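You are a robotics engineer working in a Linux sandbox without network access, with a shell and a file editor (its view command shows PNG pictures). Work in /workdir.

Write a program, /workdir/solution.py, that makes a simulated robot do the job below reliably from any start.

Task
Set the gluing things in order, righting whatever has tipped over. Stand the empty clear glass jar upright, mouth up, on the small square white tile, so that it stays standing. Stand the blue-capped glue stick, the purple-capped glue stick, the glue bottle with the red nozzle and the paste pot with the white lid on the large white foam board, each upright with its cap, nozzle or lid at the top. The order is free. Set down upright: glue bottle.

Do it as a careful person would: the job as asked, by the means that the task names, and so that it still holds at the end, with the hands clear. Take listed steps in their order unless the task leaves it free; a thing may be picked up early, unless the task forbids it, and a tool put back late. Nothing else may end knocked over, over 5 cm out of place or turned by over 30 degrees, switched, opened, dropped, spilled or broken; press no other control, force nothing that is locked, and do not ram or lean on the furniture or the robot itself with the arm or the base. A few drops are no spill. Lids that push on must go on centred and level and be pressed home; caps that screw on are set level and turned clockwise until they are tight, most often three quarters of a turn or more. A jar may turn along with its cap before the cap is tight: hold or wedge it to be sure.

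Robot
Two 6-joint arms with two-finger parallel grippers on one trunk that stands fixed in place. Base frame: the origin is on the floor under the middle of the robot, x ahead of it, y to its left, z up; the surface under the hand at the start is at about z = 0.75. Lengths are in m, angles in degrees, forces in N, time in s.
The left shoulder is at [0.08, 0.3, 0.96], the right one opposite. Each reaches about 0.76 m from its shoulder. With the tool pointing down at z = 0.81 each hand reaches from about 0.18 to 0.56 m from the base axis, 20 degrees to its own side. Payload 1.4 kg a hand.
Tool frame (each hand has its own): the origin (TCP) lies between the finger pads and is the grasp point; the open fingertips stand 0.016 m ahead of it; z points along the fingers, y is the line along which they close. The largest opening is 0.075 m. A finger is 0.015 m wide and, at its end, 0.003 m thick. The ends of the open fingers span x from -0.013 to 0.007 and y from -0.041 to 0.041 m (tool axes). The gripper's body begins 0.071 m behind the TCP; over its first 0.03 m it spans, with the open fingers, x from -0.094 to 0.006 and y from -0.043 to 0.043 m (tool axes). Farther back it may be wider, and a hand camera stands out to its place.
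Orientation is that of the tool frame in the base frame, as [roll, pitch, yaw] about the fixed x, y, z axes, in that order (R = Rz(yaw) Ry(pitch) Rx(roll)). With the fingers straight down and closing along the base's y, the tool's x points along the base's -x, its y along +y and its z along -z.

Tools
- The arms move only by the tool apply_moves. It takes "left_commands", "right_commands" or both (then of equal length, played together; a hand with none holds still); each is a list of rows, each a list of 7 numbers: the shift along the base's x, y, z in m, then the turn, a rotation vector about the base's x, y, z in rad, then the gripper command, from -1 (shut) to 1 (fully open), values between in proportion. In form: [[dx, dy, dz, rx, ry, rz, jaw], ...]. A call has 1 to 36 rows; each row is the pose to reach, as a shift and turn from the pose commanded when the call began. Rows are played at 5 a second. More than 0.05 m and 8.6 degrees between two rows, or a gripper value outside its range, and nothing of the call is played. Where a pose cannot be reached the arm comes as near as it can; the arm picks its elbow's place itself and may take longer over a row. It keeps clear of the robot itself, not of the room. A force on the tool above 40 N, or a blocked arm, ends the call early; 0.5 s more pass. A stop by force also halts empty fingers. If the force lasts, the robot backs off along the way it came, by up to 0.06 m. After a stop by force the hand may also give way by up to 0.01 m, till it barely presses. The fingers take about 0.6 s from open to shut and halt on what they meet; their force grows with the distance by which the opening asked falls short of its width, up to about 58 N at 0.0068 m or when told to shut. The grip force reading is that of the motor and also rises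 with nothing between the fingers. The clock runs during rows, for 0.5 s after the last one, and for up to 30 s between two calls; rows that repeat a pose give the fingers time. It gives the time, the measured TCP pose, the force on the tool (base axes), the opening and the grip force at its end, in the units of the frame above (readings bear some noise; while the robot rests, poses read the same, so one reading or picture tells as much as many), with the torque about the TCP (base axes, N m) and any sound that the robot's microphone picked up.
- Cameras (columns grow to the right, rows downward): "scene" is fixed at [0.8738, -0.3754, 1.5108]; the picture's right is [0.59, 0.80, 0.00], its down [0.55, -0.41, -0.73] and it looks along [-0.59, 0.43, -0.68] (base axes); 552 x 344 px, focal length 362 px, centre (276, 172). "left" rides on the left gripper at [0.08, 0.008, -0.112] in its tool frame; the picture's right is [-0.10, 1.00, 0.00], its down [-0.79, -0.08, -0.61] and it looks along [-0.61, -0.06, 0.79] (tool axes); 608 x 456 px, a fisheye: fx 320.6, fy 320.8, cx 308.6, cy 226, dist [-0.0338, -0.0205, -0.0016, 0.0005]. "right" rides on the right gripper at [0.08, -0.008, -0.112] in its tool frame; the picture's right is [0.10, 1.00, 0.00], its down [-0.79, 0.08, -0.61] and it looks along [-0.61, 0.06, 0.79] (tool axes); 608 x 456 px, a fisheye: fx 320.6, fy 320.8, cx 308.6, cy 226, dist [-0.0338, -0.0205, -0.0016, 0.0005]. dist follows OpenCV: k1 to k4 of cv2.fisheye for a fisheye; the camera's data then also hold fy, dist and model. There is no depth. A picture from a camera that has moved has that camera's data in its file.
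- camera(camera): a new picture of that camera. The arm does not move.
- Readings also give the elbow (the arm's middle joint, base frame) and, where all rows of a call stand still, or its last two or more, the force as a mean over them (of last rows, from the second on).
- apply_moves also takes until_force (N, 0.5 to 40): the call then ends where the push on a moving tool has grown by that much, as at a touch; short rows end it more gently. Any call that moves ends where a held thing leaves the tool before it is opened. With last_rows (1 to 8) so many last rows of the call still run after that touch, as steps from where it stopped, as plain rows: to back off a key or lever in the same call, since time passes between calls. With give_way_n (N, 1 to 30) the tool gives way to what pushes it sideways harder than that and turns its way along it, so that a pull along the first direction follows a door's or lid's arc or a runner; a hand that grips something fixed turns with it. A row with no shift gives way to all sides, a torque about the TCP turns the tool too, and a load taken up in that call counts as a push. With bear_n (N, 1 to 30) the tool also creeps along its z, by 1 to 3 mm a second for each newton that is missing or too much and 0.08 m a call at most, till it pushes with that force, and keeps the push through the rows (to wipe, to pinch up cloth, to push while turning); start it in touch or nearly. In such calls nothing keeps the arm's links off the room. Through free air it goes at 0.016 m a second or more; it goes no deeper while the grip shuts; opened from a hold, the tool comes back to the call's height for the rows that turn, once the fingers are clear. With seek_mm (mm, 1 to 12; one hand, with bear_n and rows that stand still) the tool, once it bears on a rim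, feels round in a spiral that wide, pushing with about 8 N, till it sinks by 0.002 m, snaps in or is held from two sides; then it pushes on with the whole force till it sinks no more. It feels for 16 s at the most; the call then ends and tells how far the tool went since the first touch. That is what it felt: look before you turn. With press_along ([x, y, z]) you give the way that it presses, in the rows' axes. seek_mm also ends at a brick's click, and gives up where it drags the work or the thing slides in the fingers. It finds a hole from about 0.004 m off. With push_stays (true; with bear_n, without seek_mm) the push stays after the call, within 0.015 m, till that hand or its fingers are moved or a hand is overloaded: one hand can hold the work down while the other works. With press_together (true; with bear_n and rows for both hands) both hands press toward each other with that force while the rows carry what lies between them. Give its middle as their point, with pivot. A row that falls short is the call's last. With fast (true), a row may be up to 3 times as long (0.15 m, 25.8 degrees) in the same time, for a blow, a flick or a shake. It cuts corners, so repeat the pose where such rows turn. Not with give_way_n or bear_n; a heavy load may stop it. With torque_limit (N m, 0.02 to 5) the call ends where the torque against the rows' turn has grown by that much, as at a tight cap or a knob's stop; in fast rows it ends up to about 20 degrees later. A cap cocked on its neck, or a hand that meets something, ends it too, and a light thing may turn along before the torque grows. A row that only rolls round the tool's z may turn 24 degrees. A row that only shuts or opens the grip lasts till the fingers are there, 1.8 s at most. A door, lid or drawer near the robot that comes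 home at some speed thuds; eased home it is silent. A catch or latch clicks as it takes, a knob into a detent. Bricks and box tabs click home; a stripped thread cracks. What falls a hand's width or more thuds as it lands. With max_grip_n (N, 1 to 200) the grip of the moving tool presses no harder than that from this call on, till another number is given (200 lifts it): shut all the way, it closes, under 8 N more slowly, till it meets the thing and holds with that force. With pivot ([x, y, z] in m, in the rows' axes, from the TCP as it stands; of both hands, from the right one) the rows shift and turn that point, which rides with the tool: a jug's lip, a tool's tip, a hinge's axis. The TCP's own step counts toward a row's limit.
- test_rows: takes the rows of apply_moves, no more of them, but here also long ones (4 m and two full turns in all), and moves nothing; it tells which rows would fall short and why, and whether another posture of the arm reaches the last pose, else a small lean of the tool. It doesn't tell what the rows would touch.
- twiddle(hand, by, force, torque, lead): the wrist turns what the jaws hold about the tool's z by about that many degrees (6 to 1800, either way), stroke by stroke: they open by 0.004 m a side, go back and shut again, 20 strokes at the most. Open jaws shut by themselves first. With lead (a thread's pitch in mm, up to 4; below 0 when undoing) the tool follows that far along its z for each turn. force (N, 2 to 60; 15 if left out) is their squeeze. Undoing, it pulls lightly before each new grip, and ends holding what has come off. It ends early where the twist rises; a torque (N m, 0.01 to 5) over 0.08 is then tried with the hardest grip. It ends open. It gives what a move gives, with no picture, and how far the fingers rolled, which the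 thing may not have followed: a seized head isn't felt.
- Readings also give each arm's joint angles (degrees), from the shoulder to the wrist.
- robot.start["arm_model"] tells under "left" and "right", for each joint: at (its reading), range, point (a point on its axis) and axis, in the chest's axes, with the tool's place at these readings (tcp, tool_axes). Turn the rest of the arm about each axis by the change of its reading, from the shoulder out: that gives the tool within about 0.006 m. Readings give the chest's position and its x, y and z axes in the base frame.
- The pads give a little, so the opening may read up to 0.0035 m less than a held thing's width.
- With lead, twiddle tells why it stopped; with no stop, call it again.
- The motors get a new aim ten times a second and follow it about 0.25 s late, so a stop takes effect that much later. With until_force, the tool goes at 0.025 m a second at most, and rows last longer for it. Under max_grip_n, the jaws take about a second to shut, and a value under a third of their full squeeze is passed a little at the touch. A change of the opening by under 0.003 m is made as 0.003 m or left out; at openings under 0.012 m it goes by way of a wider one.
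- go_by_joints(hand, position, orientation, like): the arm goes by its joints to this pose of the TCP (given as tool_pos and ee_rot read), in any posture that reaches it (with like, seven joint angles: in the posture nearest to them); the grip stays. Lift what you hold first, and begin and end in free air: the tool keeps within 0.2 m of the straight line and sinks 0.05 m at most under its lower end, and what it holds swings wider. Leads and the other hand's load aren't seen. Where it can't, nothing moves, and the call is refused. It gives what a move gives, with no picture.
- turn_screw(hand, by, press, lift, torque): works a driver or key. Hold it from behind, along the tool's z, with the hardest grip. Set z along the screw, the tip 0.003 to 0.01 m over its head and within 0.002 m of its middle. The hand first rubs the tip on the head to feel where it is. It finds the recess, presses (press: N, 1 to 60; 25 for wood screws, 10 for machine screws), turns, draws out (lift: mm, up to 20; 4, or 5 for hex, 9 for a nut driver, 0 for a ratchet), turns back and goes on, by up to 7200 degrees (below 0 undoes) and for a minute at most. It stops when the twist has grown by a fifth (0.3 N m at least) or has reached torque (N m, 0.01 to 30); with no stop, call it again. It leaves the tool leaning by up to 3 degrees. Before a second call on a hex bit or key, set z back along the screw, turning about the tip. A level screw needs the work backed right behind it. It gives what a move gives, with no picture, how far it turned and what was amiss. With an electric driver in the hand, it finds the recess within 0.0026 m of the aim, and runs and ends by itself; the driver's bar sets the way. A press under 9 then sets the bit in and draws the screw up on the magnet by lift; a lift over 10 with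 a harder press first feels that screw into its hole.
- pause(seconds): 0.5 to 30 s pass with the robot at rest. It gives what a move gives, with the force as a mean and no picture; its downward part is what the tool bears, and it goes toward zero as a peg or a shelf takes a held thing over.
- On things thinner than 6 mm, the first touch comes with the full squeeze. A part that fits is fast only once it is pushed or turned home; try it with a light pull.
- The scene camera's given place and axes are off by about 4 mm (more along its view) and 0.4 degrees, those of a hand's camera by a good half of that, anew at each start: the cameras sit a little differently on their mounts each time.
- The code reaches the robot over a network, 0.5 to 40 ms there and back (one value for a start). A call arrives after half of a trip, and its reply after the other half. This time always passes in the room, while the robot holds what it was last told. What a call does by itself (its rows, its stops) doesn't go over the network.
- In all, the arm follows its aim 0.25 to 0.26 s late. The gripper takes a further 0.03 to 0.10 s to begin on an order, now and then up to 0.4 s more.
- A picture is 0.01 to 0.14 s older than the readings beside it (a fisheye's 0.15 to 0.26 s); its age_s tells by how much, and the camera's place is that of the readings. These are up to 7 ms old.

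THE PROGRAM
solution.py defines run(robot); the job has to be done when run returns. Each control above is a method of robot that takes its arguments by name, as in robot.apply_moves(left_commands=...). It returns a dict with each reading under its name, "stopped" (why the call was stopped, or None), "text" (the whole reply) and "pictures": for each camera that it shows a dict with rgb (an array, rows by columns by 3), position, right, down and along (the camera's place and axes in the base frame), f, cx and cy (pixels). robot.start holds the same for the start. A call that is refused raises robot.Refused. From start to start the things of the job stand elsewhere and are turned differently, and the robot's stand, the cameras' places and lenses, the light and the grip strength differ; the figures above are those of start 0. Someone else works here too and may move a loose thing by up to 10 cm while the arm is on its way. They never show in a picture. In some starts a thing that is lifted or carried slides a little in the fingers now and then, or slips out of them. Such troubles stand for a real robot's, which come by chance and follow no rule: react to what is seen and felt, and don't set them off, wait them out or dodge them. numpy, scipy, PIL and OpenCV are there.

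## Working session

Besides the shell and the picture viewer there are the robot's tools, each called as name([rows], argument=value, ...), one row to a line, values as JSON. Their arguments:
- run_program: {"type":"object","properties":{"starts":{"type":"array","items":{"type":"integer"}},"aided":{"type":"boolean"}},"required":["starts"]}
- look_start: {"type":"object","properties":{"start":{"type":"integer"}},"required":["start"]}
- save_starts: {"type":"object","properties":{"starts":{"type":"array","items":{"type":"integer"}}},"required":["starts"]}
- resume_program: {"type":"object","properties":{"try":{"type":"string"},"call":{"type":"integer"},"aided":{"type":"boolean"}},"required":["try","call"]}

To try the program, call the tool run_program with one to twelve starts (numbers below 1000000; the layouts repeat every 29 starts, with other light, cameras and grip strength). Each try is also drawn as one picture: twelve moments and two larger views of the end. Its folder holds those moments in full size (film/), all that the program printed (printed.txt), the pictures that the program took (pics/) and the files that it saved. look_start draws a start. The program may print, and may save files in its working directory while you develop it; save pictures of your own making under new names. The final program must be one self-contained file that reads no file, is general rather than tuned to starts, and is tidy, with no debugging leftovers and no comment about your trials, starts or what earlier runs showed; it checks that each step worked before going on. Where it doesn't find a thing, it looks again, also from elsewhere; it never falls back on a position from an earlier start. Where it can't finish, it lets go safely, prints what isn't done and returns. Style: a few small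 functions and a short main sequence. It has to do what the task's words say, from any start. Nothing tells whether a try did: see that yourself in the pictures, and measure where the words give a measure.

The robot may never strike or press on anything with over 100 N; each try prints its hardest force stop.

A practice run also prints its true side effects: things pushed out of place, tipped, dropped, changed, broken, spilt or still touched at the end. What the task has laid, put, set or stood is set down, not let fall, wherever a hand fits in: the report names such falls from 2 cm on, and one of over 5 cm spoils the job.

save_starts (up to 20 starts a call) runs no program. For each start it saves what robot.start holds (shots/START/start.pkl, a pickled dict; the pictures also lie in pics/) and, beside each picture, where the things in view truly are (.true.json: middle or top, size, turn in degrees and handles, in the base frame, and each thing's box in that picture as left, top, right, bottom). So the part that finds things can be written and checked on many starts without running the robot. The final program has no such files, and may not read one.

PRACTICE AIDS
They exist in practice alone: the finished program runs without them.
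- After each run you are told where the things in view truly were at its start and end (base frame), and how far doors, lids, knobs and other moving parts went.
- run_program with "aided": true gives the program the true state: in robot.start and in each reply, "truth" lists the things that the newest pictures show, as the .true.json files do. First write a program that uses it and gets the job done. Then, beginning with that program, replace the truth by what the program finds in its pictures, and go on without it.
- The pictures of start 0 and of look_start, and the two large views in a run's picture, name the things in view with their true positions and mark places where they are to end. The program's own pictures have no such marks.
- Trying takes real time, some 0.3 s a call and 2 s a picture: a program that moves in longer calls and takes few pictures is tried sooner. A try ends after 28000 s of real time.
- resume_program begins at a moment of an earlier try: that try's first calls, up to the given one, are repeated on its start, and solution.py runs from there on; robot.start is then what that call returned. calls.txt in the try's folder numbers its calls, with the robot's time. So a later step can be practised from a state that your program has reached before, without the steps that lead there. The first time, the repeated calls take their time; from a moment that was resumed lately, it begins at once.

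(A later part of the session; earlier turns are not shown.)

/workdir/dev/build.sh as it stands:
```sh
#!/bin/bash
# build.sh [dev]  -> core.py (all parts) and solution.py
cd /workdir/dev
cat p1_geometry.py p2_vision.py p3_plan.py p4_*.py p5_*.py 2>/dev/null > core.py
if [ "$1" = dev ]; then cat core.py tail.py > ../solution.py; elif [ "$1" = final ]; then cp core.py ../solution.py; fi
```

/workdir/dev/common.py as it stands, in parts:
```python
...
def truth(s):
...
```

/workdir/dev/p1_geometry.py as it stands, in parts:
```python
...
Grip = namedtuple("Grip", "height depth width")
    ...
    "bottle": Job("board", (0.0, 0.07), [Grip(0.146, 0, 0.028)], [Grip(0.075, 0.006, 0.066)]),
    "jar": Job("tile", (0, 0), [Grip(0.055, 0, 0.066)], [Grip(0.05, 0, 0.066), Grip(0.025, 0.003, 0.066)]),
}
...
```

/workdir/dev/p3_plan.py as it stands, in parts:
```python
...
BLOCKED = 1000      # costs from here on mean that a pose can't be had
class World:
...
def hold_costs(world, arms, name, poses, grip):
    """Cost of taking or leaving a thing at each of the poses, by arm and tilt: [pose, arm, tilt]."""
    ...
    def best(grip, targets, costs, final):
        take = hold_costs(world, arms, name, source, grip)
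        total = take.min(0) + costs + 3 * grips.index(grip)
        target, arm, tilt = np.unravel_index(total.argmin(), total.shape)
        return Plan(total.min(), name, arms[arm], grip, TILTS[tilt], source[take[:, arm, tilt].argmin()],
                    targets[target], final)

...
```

```bash
cd /workdir/dev; cat p3_plan.py
```

```text
# ---------------------------------------------------------------- planning

CELL = 0.01
CORNER = np.array([-0.1, -0.9])
CELLS = CORNER + CELL * grid(np.arange(120), np.arange(180)).reshape(120, 180, 2)
HOVER = 0.075       # how far the hand stands back from a thing before and after holding it
LIFT = 0.03         # how high a thing is carried
BLOCKED = 1000      # costs from here on mean that a pose can't be had


class World:
    """What is known of the table: the things' poses, and how high it is elsewhere."""

    def __init__(self):
        self.things = {}
        self.relief = np.full(CELLS.shape[:2], 0.93)

    def without(self, name):
        return {other: pose for other, pose in self.things.items() if other != name}

    def height(self, points):
        cell = np.round((points[..., :2] - CORNER) / CELL).astype(int).clip(0, np.array(self.relief.shape) - 1)
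        return self.relief[cell[..., 0], cell[..., 1]]

    def depth_on(self, support, points):
        """How far inside a support's edge points lie."""
        part, pose = SHAPES[support][0], self.things[support]
        local = (points[..., :2] - pose[:2]) @ frame(pose)[:2, :2]
        return (part.foot * np.array([part.flat, 1]) - abs(local)).min(-1)

    def floor(self, points):
        """The height of the table or support under points."""
        level = np.full(points.shape[:-1], TABLE)
        for support in SUPPORTS:
            if support in self.things:
                level[self.depth_on(support, points) > 0] = TABLE + SHAPES[support][0].high
        return level

    def gaps(self, points, radii, ignore=None):
        """Free space round balls; the ground is known better than the things, so it may be nearer."""
        gap = points[..., 2] - self.height(points) + 0.008
        for name, pose in self.without(ignore).items():
            if name not in SUPPORTS:
                gap = np.minimum(gap, distance_to(name, pose, points))
        return gap - radii


def awkwardness(gap, slack=1.0):
    """The cost of a pose with this much free space and this far from the joints' limits."""
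    lack = (0.005 - gap).clip(0) / 0.02 + np.maximum(5 * DEG - slack, 0) / (20 * DEG)
    cost = 6 * np.exp(-gap.clip(0) / 0.01) + 2 * np.exp(-np.maximum(slack, 0) / (12 * DEG))
    return cost + BLOCKED * ((lack > 0) + lack)


def pose_cost(world, arm, poses, ignore=None):
    """Awkwardness of hand poses."""
    slack = linkage(arm.sign, poses[..., :3], frame(poses))[2]
    gap = np.zeros_like(slack)
    gap[slack > 0] = world.gaps(*arm_balls(arm.sign, poses[slack > 0]), ignore).min(-1)
    return awkwardness(gap, slack)


def route(world, arm, goal, load=None):
    """Poses along a short, roomy curve to a goal. A load (name, points in the tool frame) stays low."""
    def costs(poses):
        cost = 1 + pose_cost(world, arm, poses, load and load[0])
        if load:
            points = to_world(poses, load[1])
            cost += awkwardness(world.gaps(points, 0, load[0]).min(-1))
            cost += 100 * (points[..., 2].min(-1) - TABLE)
        return cost

    u = np.linspace(0, 1, 40)[:, None]
    bezier = np.array([1, 3, 3, 1]) * u ** np.arange(4) * (1 - u) ** np.arange(3, -1, -1)
    spread = np.array([0.1, 0.1, 0.03, 0.4, 0.05] if load else [0.1, 0.1, 0.12, 0.5, 0.4])
    best = np.linspace(arm.pose, goal, 4)
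    allowed = max(BLOCKED, 1.05 * costs(best[[0, 3]]).max())
    for attempt in range(25):
        knots = np.repeat(best[None], 40, 0)
        noise = RNG.normal(size=(39, 2, 5)) + RNG.normal(size=(39, 1, 5))
        knots[1:, 1:3] += RNG.random((39, 1, 1)) ** 2 * spread * noise
        knots[1:, 1:3, 2] = np.maximum(knots[1:, 1:3, 2], best[[0, 3], 2].min())
        ways = bezier @ knots
        cost = costs(ways[:, 1:])
        choice = (cost * (stride(np.diff(ways, axis=1)) + 0.001)).sum(-1).argmin()
        best = knots[choice]
        if attempt >= 4 and cost[choice].max() < allowed:
            return ways[choice]
    raise Trouble("found no clear way")


def travel(world, arm, goal, load=None):
    arm.follow(route(world, arm, goal, load), 0.08 if load else 0.2)


TILTS = np.arange(0, 360, 5) * DEG      # the hand's tilt against that of the thing it holds
HEADINGS = np.arange(-165, 166, 15) * DEG


def alike(pose):
    """The poses, alike to the eye, in which a hand can hold a thing with level fingers."""
    if abs(np.sin(pose[4])) < 0.5:
        return grid(*pose[:3, None], HEADINGS, pose[4:])
    return np.array([[*pose[:3], wrap(pose[3]), pose[4]], [*pose[:3], wrap(pose[3] + np.pi), -pose[4]]])


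def hand_for(poses, tilt, grip):
    """The hand's poses for holding a thing at poses."""
    hand = shifted(poses, grip.height)
    hand[..., 4] = (hand[..., 4] + tilt) % (2 * np.pi)
    return shifted(hand, -grip.depth)


def hold_costs(world, arms, name, poses, grip):
    """Cost of taking or leaving a thing at each of the poses, by arm and tilt: [pose, arm, tilt]."""
    hands = hand_for(np.repeat(poses[:, None], len(TILTS), 1), TILTS, grip)
    pitch = np.pi - hands[..., 4]
    fits = (pitch > -45 * DEG) & (pitch < 75 * DEG) & (abs(hands[..., 3]) < 170 * DEG)
    foot = np.zeros(5)
    palm = to_world(hand_for(np.zeros((len(TILTS), 5)), TILTS, grip), PALM[:, :3])
    fits &= (distance_to(name, foot, palm) - PALM[:, 3]).min(-1) > 0.004
    costs = np.full((len(poses), len(arms), len(TILTS)), np.inf)
    for i, arm in enumerate(arms):
        stages = np.stack([hands[fits], shifted(hands[fits], -HOVER), shifted(hands[fits], up=LIFT)])
        cost = pose_cost(world, arm, stages, name)
        cost = cost.max(0) + 0.5 * cost.mean(0)
        costs[:, i][fits] = cost + 0.8 * (pitch[fits] - 20 * DEG) ** 2
    return costs


def roominess_cost(world, name, poses):
    """Cost of the room that a thing itself has at poses."""
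    points = to_world(poses, skin(name))
    points[..., 2] = points[..., 2].clip(TABLE + 0.02)
    gap = world.gaps(points, 0, name).min(-1)
    return awkwardness(gap - 0.004)


def goal_poses(world, name):
    """Upright poses on a thing's support, and how far each is from the thing's own spot."""
    job = JOBS[name]
    support, part = world.things[job.support].copy(), SHAPES[job.support][0]
    support[3] = wrap(2 * support[3]) / 2
    spots = np.zeros((1, 2))
    if job.support == "board":
        spots = np.vstack([job.spot, grid([-0.04, 0, 0.04], np.linspace(-0.075, 0.075, 5))])
    places = to_world(support, np.c_[spots, np.full(len(spots), part.high)])
    poses = np.vstack([alike(np.r_[place, 0, 0]) for place in places])
    away = np.repeat(np.linalg.norm(spots - job.spot, axis=1), len(HEADINGS))
    return poses, 15 * away + roominess_cost(world, name, poses)


def resting_poses(world, name):
    """Poses on the bare table, clear of everything, in which a thing can wait for a new grip."""
    pose, body = world.things[name], SHAPES[name][-1 if name == "bottle" else 0]
    upright = is_upright(pose)
    places = grid(np.arange(0.25, 0.6, 0.03), np.arange(-0.6, 0.6, 0.03), [TABLE], HEADINGS[::2], [0])
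    if not upright:
        places[:, 2] += max(part.foot * part.flat for part in SHAPES[name])
        places = shifted(np.vstack([places + [0, 0, 0, 0, turn] for turn in (np.pi / 2, -np.pi / 2)]), -0.04)
    away = np.linalg.norm(places[:, :2] - pose[:2], axis=1)
    points = to_world(places, skin(name) * [1.8, 1.8, 1])
    bare = (world.height(points) < TABLE + 0.001).all(-1) & (away < 0.4)
    return places[bare], 4 * away[bare] + roominess_cost(world, name, places[bare])


Plan = namedtuple("Plan", "cost name arm grip tilt source target final")


def plan_move(world, arms, name):
    """The best way to take a thing to its goal or, where one grip can't do that, part of the way."""
    source = alike(world.things[name])
    grips = JOBS[name].upright if is_upright(source[0]) else JOBS[name].lying
    goals, goal_cost = goal_poses(world, name)
    leave = hold_costs(world, arms, name, goals, grips[0]) + goal_cost[:, None, None]

    def best(grip, targets, costs, final):
        take = hold_costs(world, arms, name, source, grip)
        total = take.min(0) + costs + 3 * grips.index(grip)
        target, arm, tilt = np.unravel_index(total.argmin(), total.shape)
        return Plan(total.min(), name, arms[arm], grip, TILTS[tilt], source[take[:, arm, tilt].argmin()],
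                    targets[target], final)

    plans = [best(grips[0], goals, leave, True)]
    if plans[0].cost > 12:
        rests, rest_cost = resting_poses(world, name)
        at_rest = hold_costs(world, arms, name, rests, grips[0])
        rest_cost += 4 + (at_rest + leave.min(0)).min((1, 2))
        few = np.argsort(rest_cost)[:200]
        for grip in grips if len(few) else ():
            costs = hold_costs(world, arms, name, rests[few], grip) + rest_cost[few, None, None]
            plans.append(best(grip, rests[few], costs, False))
    return min(plans, key=lambda plan: plan.cost)


def lookouts(world, arm, point, count):
    """Up to `count` unlike hand poses from which the camera sees a point clear of the fingers."""
    choices = grid([0.25, 0.3, 0.36, 0.44, 0.52], HEADINGS, np.pi - np.arange(-20, 41, 10) * DEG)
    poses = np.c_[np.tile(point, (len(choices), 1)), choices[:, 1:]]
    sight = choices[:, :1] * [-np.sin(20 * DEG), 0, np.cos(20 * DEG)] + CAMERA
    poses[:, :3] = to_world(poses, -sight[:, None])[:, 0]
    cost, chosen = pose_cost(world, arm, shifted(poses, up=-0.015)) + 5 * choices[:, 0], []
    cost += pose_cost(world, arm, poses) + 0.5 * abs(poses[:, 4] - np.pi)
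    while len(chosen) < count and cost.min() < BLOCKED:
        chosen.append(poses[cost.argmin()])
        apart = np.linalg.norm((poses - chosen[-1]) * [6, 6, 6, 1, 1.5], axis=1)
        cost = cost + 4 * np.exp(-apart ** 2)
    return chosen
```

```bash
cd /workdir/dev; cat p4_find.py; cat p5_job.py; cat tail.py
```

```text
# ---------------------------------------------------------------- finding things

def likeness(views, name, poses, blur=0.0):
    """How well the views show a thing at each of the poses, if its edges may lie `blur` off.

    Also gives how many pixels of its outline are in view.
    """
    totals, shown = {}, {}
    for view in views:
        for part in SHAPES[name]:
            points, outward, lengths = outline(part, poses, view.eye, 16 if blur else 48)
            pixel = np.linalg.norm(points - view.eye, axis=-1) / view.focal[0]
            step = outward * (min(blur, 0.8 * part.foot) + EDGE * pixel)[..., None]
            inside, outside = view.sample(part.colour, np.stack([points - step, points + step]))
            lengths = lengths / pixel * view.shows(points)
            totals[part.colour] = totals.get(part.colour, 0) + np.nansum((inside - outside) * lengths, -1)
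            shown[part.colour] = shown.get(part.colour, 0) + abs(lengths).sum(-1)
    scores = [totals[colour] / (shown[colour] + 20) for colour in totals]
    return (2 * scores[0] + scores[-1]) / 3, shown[SHAPES[name][0].colour]


def refit(views, name, guess, reaches=(8, 4, 2), spread=PLACE_SPREAD):
    """Fit a pose to the edges near it; `spread` tells how far each of its numbers may be off."""
    pose = guess
    for reach in reaches:
        found = [(view, find_edges(view, name, pose, reach)) for view in views]
        for _ in range(4):
            rows = np.vstack([edge_equations(view, edges, pose, reach) for view, edges in found])
            pose = pose + newton_step(rows[:, 6:11], rows[:, 11], pose - guess, np.array(spread))
    return pose


def lying_height(name):
    return max(part.foot * part.flat for part in SHAPES[name])


def candidates(world, views, name, centre, radius, lying):
    """Poses round a centre that put a thing's first part where its colour shows."""
    part = SHAPES[name][0]
    step, middle = np.clip(0.3 * part.foot, 0.005, 0.02), (part.low + part.high) / 2
    offsets = np.arange(-radius, radius, step)
    places = grid(centre[0] + offsets, centre[1] + offsets, [TABLE])
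    places = places[(np.linalg.norm(places[:, :2] - centre[:2], axis=1) < radius) & within_reach(places)]
    if name not in SUPPORTS:
        places[:, 2] = world.floor(places)
    elif name == "tile":
        places = places[world.depth_on("board", places) < -0.02]
    places[:, 2] += lying_height(name) if lying else middle
    around = grid([-1, 0, 1], [-1, 0, 1], [0]) * 0.4 * part.foot
    colour = np.array([view.sample(part.colour, places[:, None] + around) for view in views])
    colour = np.nansum(colour, (0, 2)) / (np.isfinite(colour).sum((0, 2)) + 4)
    places = places[np.argsort(-colour)[:150 if part.colour in HUES else 700]]
    turns = 360 if lying else {"board": 180, "bottle": 180, "tile": 90}.get(name, 1)
    poses = np.vstack([np.c_[places, np.tile([heading * DEG, lying * np.pi / 2], (len(places), 1))]
                       for heading in range(0, turns, 15)])
    return shifted(poses, -middle), step


def within_reach(points):
    return (points[..., 0] > 0.15) & (np.hypot(points[..., 0] - 0.06, abs(points[..., 1]) - 0.3) < 0.74)


def search(world, views, name, centre=(0.4, 0.0), radius=0.6):
    """The pose, upright or lying, in which the views show a thing best, and its likeness."""
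    views = [view.covering(world.things, but=name) for view in views]
    found = []
    for lying in (0,) if name in SUPPORTS else (0, 1):
        poses, step = candidates(world, views, name, np.array(centre), radius, lying)
        scores = np.concatenate([likeness(views, name, some, 0.7 * step)[0]
                                 for some in np.array_split(poses, len(poses) // 2000 + 1)])
        for _ in range(4):
            best = poses[scores.argmax()]
            found.append(refit(views, name, best))
            apart = np.linalg.norm(to_world(poses, skin(name)[::16]) - to_world(best, skin(name)[::16]), axis=-1)
            scores[apart.max(-1) < 0.03] = -np.inf
    if name == "jar":
        found += [refit(views, name, shifted(pose, 0.088) + [0, 0, 0, np.pi, 0]) for pose in found[4:]]
    scores = likeness(views, name, np.array(found))[0]
    return found[scores.argmax()], scores.max()


def map_table(world, views):
    """Mark where the views show bare wood or a support; anything else may be clutter."""
    points = np.dstack([CELLS, np.full(CELLS.shape[:2], TABLE)])
    clutter = np.array([view.covering({}).sample("solid", points) for view in views])
    bare = (clutter < 0.4).sum(0) > 0.3 * np.isfinite(clutter).sum(0)
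    for name, pose in world.things.items():
        bare |= world.depth_on(name, points) > -0.015 if name in SUPPORTS else distance_to(name, pose, points) < 0.04
    world.relief = np.where(cv2.erode(bare.astype(np.uint8), np.ones((3, 3))), world.floor(points), TABLE + 0.025)
    world.relief[(CELLS[..., 0] < 0.16) & (abs(CELLS[..., 1]) < 0.46)] = 0.88


# ---------------------------------------------------------------- the job

class Bench:
    """The robot with its two arms and what it knows of the table."""

    def __init__(self, robot):
        self.robot, self.world, self.scene_error = robot, World(), np.zeros(6)
        self.arms = [Arm(robot, "left"), Arm(robot, "right")]

    def look(self, arm=None):
        """A view from an arm's camera, or from the scene camera."""
        reply = self.robot.pause(seconds=0.5)
        for each in self.arms:
            each.note(reply)
        camera = arm.side if arm else "scene"
        view = View(self.robot.camera(camera=camera)["pictures"][camera], arm, self.arms)
        if not arm:
            view.place(self.scene_error)
        return view

    def park(self, arm):
        travel(self.world, arm, np.array([0.28, 0.56 * arm.sign, 1.02, 0.5 * arm.sign, 155 * DEG]))

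    def look_round(self, arm, aims):
        """Views from an arm's camera: for each (point, count), that many of the point."""
        views = []
        for point, count in aims:
            for pose in lookouts(self.world, arm, point, count):
                travel(self.world, arm, pose)
                views.append(self.look(arm))
        self.park(arm)
        return views

    def survey(self):
        """Look the table over with all cameras, calibrate the arms on the way, and find the things."""
        for arm in self.arms:
            arm.move(arm.pose + [0, 0, 0.12, 0, -20 * DEG])
            self.park(arm)
        views = [self.look()]
        board, _ = search(self.world, views, "board")
        self.world.things["board"] = board
        for arm in self.arms:
            views += self.look_round(arm, [(board[:3], 3), (np.array([0.48, 0.22 * arm.sign, TABLE]), 2)])
        return views


def run(robot):
    bench = Bench(robot)
    bench.survey()


# ================= development only
import pickle, time
class Recorder:
    def __init__(self, robot):
        self._r, self.start, self.Refused = robot, robot.start, robot.Refused
        self.log = [('start', {}, self.strip(robot.start))]
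        self.truth = robot.start.get('truth')
    def strip(self, r):
        r = dict(r)
        r['pictures'] = {c: {k: v for k, v in p.items() if k != 'rgb'} for c, p in (r.get('pictures') or {}).items()}
        return r
    def __getattr__(self, name):
        def call(**kw):
            r = getattr(self._r, name)(**kw)
            self.log.append((name, kw, self.strip(r)))
            if r.get('truth'): self.truth = r['truth']
            return r
        return call
    def save(self):
        pickle.dump(self.log, open('log.pkl', 'wb'))
_run = run
def run(robot):
    robot = Recorder(robot)
    try:
        _run(robot)
    finally:
        robot.save()
```

```bash
cd /workdir/dev; cat mock.py; echo ------; cat tplan.py; echo -----; cat lay.py; echo -----; cat replay.py; echo ----; cat tcal.py; echo ----; cat tfind.py; echo; cat common.py
```

```text
"""Kinematic stand-in for the robot, only for checking the program's logic."""
import copy, sys, time
from lay import *
import core
from core import *
from tplan import d
RGB={'white':(235,235,235),'solid':(205,205,205),'red':(190,45,45),'purple':(130,70,190),'blue':(45,85,170),'green':(45,140,65)}
class Mock:
    class Refused(Exception): pass
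    def __init__(s,n,events=None):
        s.st=load(n); s.things=poses(truth(n)); rng=np.random.default_rng(n); s.events=events or (lambda m:None)
        s.start=s.st; s.arms={k:Arm(s,k) for k in('left','right')}; s.held={}; s.calls=0; s.pics=0; s.t=0; s.worst={}
        for a in s.arms.values(): a.offsets=rng.normal(size=6)*1.2*DEG
        s.rel={k:(s.arms[k].axes.T@(s.st['pictures'][k]['position']-s.arms[k].tcp),s.arms[k].axes.T@np.array([s.st['pictures'][k][q] for q in('right','down','along')]).T) for k in s.arms}
    def reply(s,stopped=None):
        r={'stopped':stopped,'text':'','time':s.t}; s.calls+=1
        for k,a in s.arms.items():
            r[k+'_tool_pos']=a.tcp.tolist(); r[k+'_ee_rot']=Rotation.from_matrix(a.axes).as_euler('xyz',degrees=True).tolist(); r[k+'_opening']=a.opening; r[k+'_wrist_force']=[0,0,0]; r[k+'_grip_force']=0
        return r
    def pause(s,seconds): s.t+=seconds; return s.reply()
    def drop(s,k):
        n=s.held.pop(k)[0]; p=s.things[n]; w=World(); w.things=s.things; fl=w.floor(p[None,:3])[0]
        print('   mock: released',n,d(p),'low %.1f mm'%((to_world(p,skin(n))[:,2].min()-fl)*1e3))
        if abs(wrap(p[4]))<0.3: p[4]=0;p[2]=fl
        else: p[4]=np.sign(wrap(p[4]))*np.pi/2;p[2]=fl+lying_height(n)
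    def apply_moves(s,left_commands=None,right_commands=None,**o):
        k='left' if left_commands else 'right'; rows=np.array(left_commands or right_commands); a=s.arms[k]; t0,R0=a.tcp,a.axes; prev=np.zeros(7)
        assert len(rows)<=36
        for r in rows:
            assert np.linalg.norm(r[:3]-prev[:3])<=0.05,'long row'
            assert (Rotation.from_rotvec(r[3:6])*Rotation.from_rotvec(prev[3:6]).inv()).magnitude()<=8.6*DEG,'turn row'
            prev=r; a.tcp=t0+r[:3]; a.axes=Rotation.from_rotvec(r[3:6]).as_matrix()@R0; s.t+=0.2
            tcp,R=a.corrected(a.tcp,a.axes)
            if linkage(a.sign,a.tcp,a.axes)[2]<-2*DEG: print('   mock: beyond limits',d(a.pose))
            want=(r[6]+1)*0.0375
            if k in s.held:
                n,p,z,w=s.held[k]; z=R@z; old=s.things[n]
                h=np.arctan2(z[1],z[0]) if abs(z[2])<0.9 else old[3]
                s.things[n]=np.r_[tcp+R@p,h,np.arccos(z[2].clip(-1,1)) if abs(z[2])<0.9 else 0]
                if want>w: s.drop(k); a.opening=want
            else:
                if want<a.opening-1e-4:
                    for n,p in s.things.items():
                        if n in SUPPORTS: continue
                        line=tcp+np.linspace(-.037,.037,75)[:,None]*R[:,1]+0.008*R[:,2]; ins=distance_to(n,p,line)<0.002
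                        w=(ins.sum()-4)*1e-3
                        if w>max(want,0.008):
                            off=np.linspace(-.037,.037,75)[ins].mean(); print('   mock: gripped',n,'off %.1f mm, width %.0f'%(off*1e3,w*1e3)); p[:3]-=off*R[:,1]
                            s.held[k]=(n,R.T@(p[:3]-tcp),R.T@frame(p)[:,2],w); want=w; break
                a.opening=want
            c=tcp+HAND[:,:3]@R.T
            for n,p in s.things.items():
                if n in SUPPORTS or (k in s.held and s.held[k][0]==n): continue
                g=(distance_to(n,p,c)-HAND[:,3]).min(); s.worst[n]=min(s.worst.get(n,1),g)
            s.worst['table']=min(s.worst.get('table',1),(c[:,2]-HAND[:,3]).min()-TABLE)
        s.t+=0.5; s.events(s)
        return s.reply()
    def camera(s,camera):
        s.pics+=1; pic=dict(s.st['pictures'][camera]); a=s.arms.get(camera)
        if a:
            p,R=s.rel[camera]; pic['position']=a.tcp+a.axes@p; pic['right'],pic['down'],pic['along']=(a.axes@R).T
        v=View.__new__(View); v.dist=pic.get('dist'); v.focal=np.array([pic['f'],pic.get('fy',pic['f'])]); v.centre=np.array([pic['cx'],pic['cy']])
        v.eye,v.axes=np.array(pic['position']),Rotation.from_matrix(np.array([pic[k] for k in('right','down','along')]).T).as_matrix()
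        if a: tcp,T=a.corrected(a.tcp,a.axes); v.eye=tcp+T@p; v.axes=T@R
        img=np.zeros_like(pic['rgb']); img[:]=(175,142,112)
        def hull(im,pts,col):
            if ((pts-v.eye)@v.axes[:,2]).min()>0.02: cv2.fillPoly(im,[cv2.convexHull((v.project(pts)*16).astype(np.int32))],col,cv2.LINE_AA,4)
        for n,p in sorted(s.things.items(),key=lambda e:(e[0] not in SUPPORTS,-np.linalg.norm(e[1][:3]-v.eye))):
            for part in sorted(SHAPES[n],key=lambda q:q.low):
                pts=to_world(p,np.vstack([ring(part,e,np.arange(96)*np.pi/48) for e in(0,1)]))
                if part.colour=='glass':
                    m=np.zeros(img.shape[:2],np.uint8); hull(m,pts,255)
                    if part.rims[1]: hull(m,pts[96:],60)
                    img=(img*(1-m[...,None]/255*np.array([.14,.08,.1]))).astype(np.uint8)
                else: hull(img,pts,RGB[part.colour])
        pic['rgb']=img; return {'pictures':{camera:pic}}
if __name__=='__main__':
    for n in map(int,sys.argv[1:]):
        m=Mock(n); t=time.time(); print('== start',n); core.run(m)
        print('calls',m.calls,'pics',m.pics,'robot s %.0f'%m.t,'cpu %.0f'%(time.time()-t),{k:round(v*1e3) for k,v in m.worst.items()})
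------
import time,sys
from lay import *
from core import *
class FakeRobot:
    def __init__(s,st): s.start=st
def true_relief(world,T):
    P=poses(T); b=P['board']
    loc=(CELLS-b[:2])@frame(b)[:2,:2]
    world.relief[:]=TABLE
    world.relief[loc[...,0]<-0.105]=TABLE+0.002
    world.relief[(CELLS[...,0]<0.15)&(abs(CELLS[...,1])<0.45)]=0.87
    world.relief[np.hypot(CELLS[...,0],CELLS[...,1])<0.06]=2
    for t in T:
        if any(k in t['name'] for k in('glue','pot','jar','tile','board')): continue
        if 'centre' in t:
            r=max(t.get('size',[.03])[:2])/2
            world.relief[np.linalg.norm(CELLS-t['centre'][:2],axis=-1)<min(r,0.04)]=TABLE+0.025
d=lambda p:'(%.3f %.3f %.3f h%d t%d)'%(*p[:3],np.degrees(p[3]),np.degrees(p[4]))
if __name__=='__main__':
  for s in map(int,sys.argv[1:]):
    st=load(s);T=truth(s);rb=FakeRobot(st);arms=[Arm(rb,'left'),Arm(rb,'right')]
    w=World();w.things=poses(T);true_relief(w,T)
    print(s,end='')
    for name in ('blue stick','purple stick','bottle','paste pot','jar'):
        for k in range(4):
            t=time.time();p=plan_move(w,arms,name)
            a=hand_for(p.source,p.tilt,p.grip);b=hand_for(p.target,p.tilt,p.grip)
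            name=='jar' and print('  %-12s %.1f %s %s p%d -> %s p%d %s %.1fs'%(name,p.cost,p.arm.side,d(a),180-np.degrees(a[4]),d(b),180-np.degrees(b[4]),p.final,time.time()-t))
            w.things[name]=p.target
            if p.final or p.cost==np.inf: break
-----
from common import *
def poses(T):
    """truth list -> my names -> pose"""
    out={}; sticks=[]
    for t in T:
        if t['name']=='foam base board' and 'top' in t: t=dict(t,centre=t['top'])
        if 'centre' not in t: continue
        n=t['name']; c=np.array(t['centre'])
        if n=='foam base board': out['board']=np.r_[c[:2],0.75,np.radians(t['yaw']+90),0]
        if n=='drip tile': out['tile']=np.r_[c[:2],0.75,np.radians(t['yaw']),0]
        if n=='white glue bottle': out['bottle']=np.r_[c[:2],0.75,np.radians(t['yaw']+90),0]
        if n in('paste pot','paint pot'): out[n]=np.r_[c[:2],0.75,0,0]
        if n=='rinsing jar':
            h=np.radians(t['yaw']+90); out['jar']=np.r_[c[0]-0.044*np.cos(h),c[1]-0.044*np.sin(h),0.783,h,np.pi/2]
    b=out.get('board')
    if b is not None:
        R=np.array([[np.cos(b[3]),-np.sin(b[3])],[np.sin(b[3]),np.cos(b[3])]])
        out['blue stick']=np.r_[b[:2]+R@[0.15,-0.04],0.75,0,0]; out['purple stick']=np.r_[b[:2]+R@[0.17,0.05],0.75,0,0]
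        out.setdefault('paste pot',np.r_[b[:2]+R@[0.01,0.2],0.75,0,0]); out.setdefault('paint pot',np.r_[b[:2]+R@[0.05,0.42],0.75,0,0])
    return out
if __name__=='__main__':
    for s in range(29):
        T=truth(s); P=poses(T)
        tl=[(t['name'],t['tilt']) for t in T if t.get('tilt',0)>5]
        print(s,' '.join('%s(%.2f,%.2f,%d)'%(k[:6],v[0],v[1],np.degrees(v[3])) for k,v in sorted(P.items()) if k in('board','tile','bottle','jar')),[x for x in tl if 'jar' not in x[0] and 'pencil' not in x[0]][:3])
-----
import sys,time
from lay import *
from core import *
import core
from tplan import d
class Log:
    """runs/<name>: entries (method, kwargs, reply), pictures filled in from pics/"""
    def __init__(s,name):
        s.dir='/workdir/runs/'+name; s.log=pickle.load(open(s.dir+'/log.pkl','rb')); s.start=s.log[0][2]; s.n=int(name.split('start')[1])
        s.files=dict(zip([i for i,e in enumerate(s.log) if e[0]=='camera'],sorted(glob.glob(s.dir+'/pics/*.png'),key=lambda f:int(os.path.basename(f).split('_')[0]))[3:]))
        s.truth0=poses(truth(s.n%29))
    def picture(s,i):
        cam=s.log[i][1]['camera']; p=dict(s.log[i][2]['pictures'][cam]); p['rgb']=cv2.imread(s.files[i])[:,:,::-1].copy(); return cam,p
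    def views(s,b,upto=None):
        out=[]
        for i,(m,kw,r) in enumerate(s.log[:upto]):
            if 'left_tool_pos' in r:
                for a in b.arms: a.note(r)
            if m=='camera':
                cam,p=s.picture(i); v=View(p,{'left':b.arms[0],'right':b.arms[1]}.get(cam),b.arms); v.rgb=p['rgb']; v.i=i; v.truth=r.get('truth'); out.append(v)
        return out
def draw(v,things,col=(0,255,0),img=None):
    img=v.rgb[:,:,::-1].copy() if img is None else img
    for n,p in things.items():
        for part in SHAPES[n]:
            pts,_,L=outline(part,p[None],v.eye)
            for q in v.project(pts[0][L[0]!=0]):
                if abs(q).max()<2000: cv2.circle(img,(int(round(q[0])),int(round(q[1]))),0,col,-1)
    return img
def sheet(imgs,path,cols=4,scale=1):
    imgs=[cv2.copyMakeBorder(i,0,456-i.shape[0],0,608-i.shape[1],0) for i in imgs]
    while len(imgs)%cols: imgs.append(0*imgs[0])
    im=np.vstack([np.hstack(imgs[i:i+cols]) for i in range(0,len(imgs),cols)])
    cv2.imwrite('/workdir/view/'+path,cv2.resize(im,None,fx=scale,fy=scale,interpolation=cv2.INTER_AREA))
----
from replay import *
np.set_printoptions(precision=1,suppress=True,linewidth=200)
def pinned(views,arms,P):
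    keep=core.PLACE_SPREAD; core.PLACE_SPREAD=[3e-4,3e-4,1e-5,0.02,1e-5]
    calibrate(views,arms,{k:v.copy() for k,v in P.items()},(20,10,6,3,2)); core.PLACE_SPREAD=keep
def handerr(a,ref):
    out=[]
    for p in np.array([[0.55,0.15,0.79,-0.3,150*DEG],[0.38,0.2,0.8,-0.8,150*DEG],[0.4,-0.05,0.8,-0.8,130*DEG],[0.4,0.1,0.78,-1.3,220*DEG],[0.55,0.25,0.78,0,160*DEG]]):
        p=p*[1,a.sign,1,a.sign,1]; st=a.steps_to(p[None])[0]; t=a.tcp+st[:3];R=Rotation.from_rotvec(st[3:]).as_matrix()@a.axes; keep=a.offsets; a.offsets=ref; t2,R2=a.corrected(t,R); a.offsets=keep
        out.append(np.r_[(t2-p[:3])*1e3,Rotation.from_matrix(R2@frame(p).T).as_rotvec(degrees=True)])
    return np.array(out)
def first(b,views):
    for a in b.arms: a.camera_shift=camera_shift([v for v in views if v.arm is a])
    for v in views: v.place(v.error)
    b.world.things['board'],sc=search(b.world,views[:1],'board')
fe=lambda e:'%s'%(e[:6]/DEG)
if __name__=='__main__':
 for name in sys.argv[1:]:
    L=Log(name);b=Bench(L);views=L.views(b)[:11];w=b.world;P=L.truth0
    t=time.time()
    first(b,views)
    print([a.camera_shift*1e3 for a in b.arms])
    calibrate(views,b.arms,w.things,(40,25,12,6,3));print(name,'cal %.1fs'%(time.time()-t))
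    for n in ('bottle','blue stick','purple stick','tile','paste pot'):
        t=time.time();w.things[n],sc=search(w,views,n)
    o1=[a.offsets.copy() for a in b.arms]
    t=time.time();calibrate(views,b.arms,w.things,(6,3,2));print('  after %.1fs'%(time.time()-t),*[(w.things[n]-P[n])[:2]*1e3 for n in w.things])
    sheet([draw(v,w.things) for v in views],'t.png',4,0.8)
    o2=[a.offsets.copy() for a in b.arms]
    pinned(views,b.arms,P)
    for a,p,q in zip(b.arms,o1,o2):
        ref=a.offsets.copy(); print('  ',a.side,fe(ref))
        for o in (p,q): a.offsets=o; print('      ',fe(o),'max hand err',abs(handerr(a,ref)).max(0))
----
from tcal import *
for name in sys.argv[1:]:
    L=Log(name);b=Bench(L);views=L.views(b)[:11];w=b.world;P=L.truth0
    first(b,views);calibrate(views,b.arms,w.things,(40,25,12,6,3));print(name)
    off=(w.things['board']-P['board'])*[1,1,0,0,0]
    for n in ('bottle','blue stick','purple stick','tile','paste pot','paint pot','jar'):
        t=time.time();w.things[n],sc=search(w,views,n);e=(w.things[n]-P[n]-off)
        tr=refit(views,n,P[n]+off)
        print('  ',n,e[:3]*1e3,(wrap(e)[3:]/DEG).round(),'%.2f (true %.2f) %.1fs'%(sc,likeness(views,n,tr[None])[0][0],time.time()-t),'BAD' if abs(e[:3]).max()>0.01 else '')
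        if abs(e[:3]).max()>0.01: sheet([draw(v,{n:w.things[n]}) for v in views],'t.png',4,0.8)
        if n=='paste pot': calibrate(views,b.arms,w.things,(6,3,2)); off=(w.things['board']-P['board'])*[1,1,0,0,0]

import json, pickle, numpy as np, cv2, glob, os
def load(s): return pickle.load(open(f'/workdir/shots/{s}/start.pkl','rb'))
def truth(s):
    out=[];seen=set()
    for c in ('scene','left','right'):
        d=json.load(open(f'/workdir/shots/{s}/pics/000_{c}.true.json'))
        for t in d['things']:
            k=(t['name'],tuple(t.get('centre',t.get('top',[]))))
            if k in seen: continue
            seen.add(k); out.append(t)
    return out
from scipy.spatial.transform import Rotation as Rot
class Cam:
    def __init__(s,p):
        s.rgb=p['rgb']; s.c=np.array(p['position'],float); s.R=Rot.from_matrix(np.array([p['right'],p['down'],p['along']]).T).as_matrix()
        s.f=np.array([p['f'],p.get('fy',p['f'])]); s.pp=np.array([p['cx'],p['cy']]); s.k=p.get('dist')
    def project(s,P,R=None,c=None):
        R=s.R if R is None else R; c=s.c if c is None else c
        X=(np.asarray(P)-c)@R
        if s.k is None: return X[...,:2]/X[...,2:]*s.f+s.pp
        r=np.hypot(X[...,0],X[...,1])+1e-12; t=np.arctan2(r,X[...,2]); t2=t*t
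        td=t*(1+t2*(s.k[0]+t2*(s.k[1]+t2*(s.k[2]+t2*s.k[3]))))
        return X[...,:2]*(td/r)[...,None]*s.f+s.pp
def rect(c,sx,sy,yaw,z,n=12):
    a=np.radians(yaw);u=np.array([np.cos(a),np.sin(a)]);v=np.array([-u[1],u[0]])
    C=[np.array(c[:2])+i*sx/2*u+j*sy/2*v for i,j in((1,1),(1,-1),(-1,-1),(-1,1),(1,1))]
    P=np.vstack([np.linspace(C[i],C[i+1],n) for i in range(4)]); return np.c_[P,np.full(len(P),z)]
def circ(c,r,z,n=24):
    a=np.linspace(0,2*np.pi,n); return np.c_[c[0]+r*np.cos(a),c[1]+r*np.sin(a),np.full(n,z)]
def curves(T):
    out=[]
    for t in T:
        if 'centre' not in t: continue
        n=t['name'];c=t['centre']
        if n in('foam base board','drip tile'): out.append(rect(c,t['size'][0],t['size'][1],t['yaw'],t['foot_top_z'][1]))
        if n=='glue stick': out+= [circ(c,0.01,0.75),circ(c,0.0105,0.833)]
        if n in('paste pot','paint pot'): out+= [circ(c,0.026,0.75),circ(c,0.024,0.803)]
    return out
```

View /workdir/start0/pics/000_scene.png

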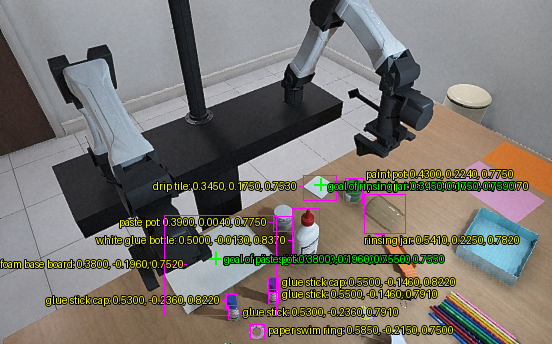

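```bash
cd /workdir/dev; python - <<'E'
import re
s=open('p3_plan.py').read()
old=s[s.index("        few = np.argsort(rest_cost)[:200]"):s.index("    return min(plans, key=lambda plan: plan.cost)")]
new='''        rests, rest_cost = rests[rest_cost < 2 * BLOCKED], rest_cost[rest_cost < 2 * BLOCKED]
        for grip in grips if len(rests) else ():
            costs = hold_costs(world, arms, name, rests, grip) + rest_cost[:, None, None]
            plans.append(best(grip, rests, costs, False))
'''
s=s.replace(old,new)
open('p3_plan.py','w').write(s)
s=open('p1_geometry.py').read()
s=s.replace("Grip(0.025, 0.003, 0.066)","Grip(0.02, 0.005, 0.066)")
open('p1_geometry.py','w').write(s)
E
./build.sh; (python tplan.py 0 4 5 6 7 11 & python tplan.py 12 15 18 20 21 23 > /tmp/b.txt; wait; cat /tmp/b.txt)
```

```text
0  jar          9.9 left (0.547 0.225 0.783 h0 t155) p25 -> (0.493 0.020 0.783 h-75 t155) p25 False 9.1s
  jar          3.4 right (0.493 0.020 0.783 h-75 t215) p-35 -> (0.345 0.175 0.806 h75 t125) p54 True 0.0s
4  jar          10.2 left (0.597 0.248 0.783 h0 t155) p25 -> (0.397 0.170 0.783 h-105 t155) p25 False 6.5s
  jar          3.4 left (0.397 0.170 0.783 h-105 t215) p-35 -> (0.367 0.232 0.806 h45 t125) p54 True 0.0s
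5  jar          16.3 left (0.695 0.111 0.786 h-44 t130) p50 -> (0.484 -0.007 0.786 h-75 t130) p50 False 2.9s
  jar          3.1 right (0.493 -0.040 0.783 h-75 t215) p-35 -> (0.554 0.125 0.806 h59 t125) p54 True 0.0s
6  jar          10.2 left (0.547 0.225 0.783 h0 t155) p25 -> (0.493 0.020 0.783 h-75 t155) p25 False 8.1s
  jar          3.6 right (0.493 0.020 0.783 h-75 t215) p-35 -> (0.336 0.221 0.806 h29 t125) p54 True 0.0s
7  jar          9.9 left (0.497 0.288 0.783 h0 t160) p20 -> (0.347 0.113 0.783 h-45 t160) p20 False 10.0s
  jar          3.2 right (0.347 0.113 0.783 h-45 t215) p-35 -> (0.274 0.250 0.806 h105 t125) p54 True 0.0s
11  jar          9.9 left (0.547 0.208 0.783 h0 t155) p25 -> (0.493 0.020 0.783 h-75 t155) p25 False 9.0s
  jar          3.4 right (0.493 0.020 0.783 h-75 t215) p-35 -> (0.321 0.207 0.806 h90 t125) p54 True 0.0s
12  jar          9.8 left (0.547 0.198 0.783 h0 t155) p25 -> (0.493 0.020 0.783 h-75 t155) p25 False 9.5s
  jar          3.4 right (0.493 0.020 0.783 h-75 t215) p-35 -> (0.327 0.180 0.806 h90 t125) p54 True 0.0s
15  jar          9.7 left (0.547 0.163 0.783 h0 t155) p25 -> (0.493 0.020 0.783 h-75 t155) p25 False 9.8s
  jar          3.4 right (0.493 0.020 0.783 h-75 t215) p-35 -> (0.324 0.170 0.806 h75 t125) p54 True 0.0s
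18  jar          9.6 left (0.547 0.162 0.783 h0 t155) p25 -> (0.493 0.020 0.783 h-75 t155) p25 False 9.3s
  jar          3.3 right (0.493 0.020 0.783 h-75 t215) p-35 -> (0.318 0.132 0.806 h90 t125) p54 True 0.0s
20  jar          9.7 left (0.497 0.243 0.783 h0 t160) p20 -> (0.347 0.083 0.783 h-45 t160) p20 False 11.1s
  jar          3.0 right (0.347 0.083 0.783 h-45 t215) p-35 -> (0.325 0.122 0.806 h59 t125) p54 True 0.0s
21  jar          10.2 left (0.547 0.395 0.783 h0 t155) p25 -> (0.373 0.290 0.783 h-75 t155) p25 False 6.0s
  jar          3.7 left (0.373 0.290 0.783 h-75 t215) p-35 -> (0.316 0.313 0.806 h59 t125) p54 True 0.0s
23  jar          10.3 left (0.547 0.381 0.783 h0 t155) p25 -> (0.373 0.290 0.783 h-75 t155) p25 False 5.8s
  jar          3.6 left (0.373 0.290 0.783 h-75 t215) p-35 -> (0.340 0.397 0.806 h-29 t125) p54 True 0.0s
```

```bash
cd /workdir/dev; python - <<'E'
from common import *
for t in truth(0): print({k:v for k,v in t.items() if k not in('box',)})
E
sed -n 1,30p /workdir/runs/008_start2/calls.txt; ls /workdir/runs
```

```text
{'name': 'rinsing jar', 'centre': [0.541, 0.225, 0.782], 'size': [0.066, 0.066, 0.088], 'yaw': -89.0, 'tilt': 91, 'foot_top_z': [0.749, 0.816]}
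{'name': 'drip tile', 'centre': [0.345, 0.175, 0.753], 'size': [0.07, 0.07, 0.006], 'yaw': -171.0, 'tilt': 0, 'foot_top_z': [0.75, 0.756]}
{'name': 'white glue bottle', 'centre': [0.5, -0.013, 0.837], 'size': [0.066, 0.042, 0.175], 'yaw': -85.0, 'tilt': 0, 'foot_top_z': [0.75, 0.925]}
{'name': 'foam base board', 'top': [0.38, -0.196, 0.755], 'size': [0.23, 0.16], 'yaw': -90.0}
{'name': 'glue stick', 'centre': [0.53, -0.236, 0.791], 'size': [0.02, 0.02, 0.058], 'yaw': -90.0, 'tilt': 0, 'foot_top_z': [0.762, 0.82]}
{'name': 'glue stick', 'centre': [0.55, -0.146, 0.791], 'size': [0.02, 0.02, 0.058], 'yaw': -90.0, 'tilt': 0, 'foot_top_z': [0.762, 0.82]}
{'name': 'paste pot', 'centre': [0.39, 0.004, 0.775], 'size': [0.052, 0.052, 0.05], 'yaw': -90.0, 'tilt': 0, 'foot_top_z': [0.75, 0.8]}
{'name': 'paint pot lid', 'centre': [0.43, 0.224, 0.797], 'size': [0.048, 0.047, 0.012], 'yaw': -90.0, 'tilt': 0, 'foot_top_z': [0.791, 0.803]}
{'name': 'paint pot', 'centre': [0.43, 0.224, 0.775], 'size': [0.052, 0.052, 0.05], 'yaw': -90.0, 'tilt': 0, 'foot_top_z': [0.75, 0.8]}
{'name': 'glue stick cap', 'centre': [0.53, -0.236, 0.822], 'size': [0.021, 0.021, 0.023], 'yaw': -90.0, 'tilt': 0, 'foot_top_z': [0.81, 0.833]}
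{'name': 'foam base board', 'centre': [0.38, -0.196, 0.752], 'size': [0.24, 0.17, 0.005], 'yaw': -90.0, 'tilt': 0, 'foot_top_z': [0.75, 0.755]}
{'name': 'blue glue stick knob', 'centre': [0.53, -0.236, 0.756], 'handles': [[0.53, -0.236, 0.756]], 'moves': 'turns', 'axis': [0.0, 0.0, 1.0], 'pivot': [0.53, -0.236, 0.75], 'now': -0.0, 'shut_open': [0.0, 720.0]}
{'name': 'glue stick cap', 'centre': [0.55, -0.146, 0.822], 'size': [0.021, 0.021, 0.023], 'yaw': -90.0, 'tilt': 0, 'foot_top_z': [0.81, 0.833]}
{'name': 'paper swim ring', 'centre': [0.58, -0.285, 0.75], 'corners': [[0.594, -0.279, 0.75], [0.574, -0.27, 0.75], [0.566, -0.291, 0.75], [0.58, -0.301, 0.75]], 'top_z': 0.75, 'own_corners': [[0.569, -0.274, 0.75], [0.569, -0.296, 0.75], [0.591, -0.296, 0.75], [0.591, -0.274, 0.75]], 'lies_open': 1.0}
{'name': 'paper swim ring', 'centre': [0.585, -0.215, 0.75], 'corners': [[0.596, -0.226, 0.75], [0.591, -0.201, 0.75], [0.574, -0.204, 0.75], [0.574, -0.226, 0.75]], 'top_z': 0.75, 'own_corners': [[0.574, -0.204, 0.75], [0.574, -0.226, 0.75], [0.596, -0.226, 0.75], [0.596, -0.204, 0.75]], 'lies_open': 1.0}
{'name': 'wooden parasol stand', 'centre': [0.65, -0.245, 0.763], 'size': [0.042, 0.042, 0.026], 'yaw': -90.0, 'tilt': 0, 'foot_top_z': [0.75, 0.776]}
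1 2.6 s apply_moves
2 6.1 s apply_moves
3 8.7 s apply_moves
4 12.1 s apply_moves
5 13.1 s pause
6 13.1 s camera
7 19.9 s apply_moves
8 20.9 s pause
9 20.9 s camera
10 24.3 s apply_moves
11 25.4 s pause
12 25.4 s camera
13 30.6 s apply_moves
14 31.6 s pause
15 31.6 s camera
16 36.4 s apply_moves
17 37.5 s pause
18 37.5 s camera
19 44.7 s apply_moves
20 45.7 s pause
21 45.8 s camera
22 51.7 s apply_moves
23 55.9 s apply_moves
24 56.9 s pause
25 57.0 s camera
26 64.0 s apply_moves
27 65.0 s pause
28 65.0 s camera
29 71.4 s apply_moves
30 77.5 s apply_moves
003_start0
004_start0
004_start12
004_start8
005_start12
006_start12
007_start2
007_start5
007_start9
008_start2
008_start23
008_start5
008_start9
```

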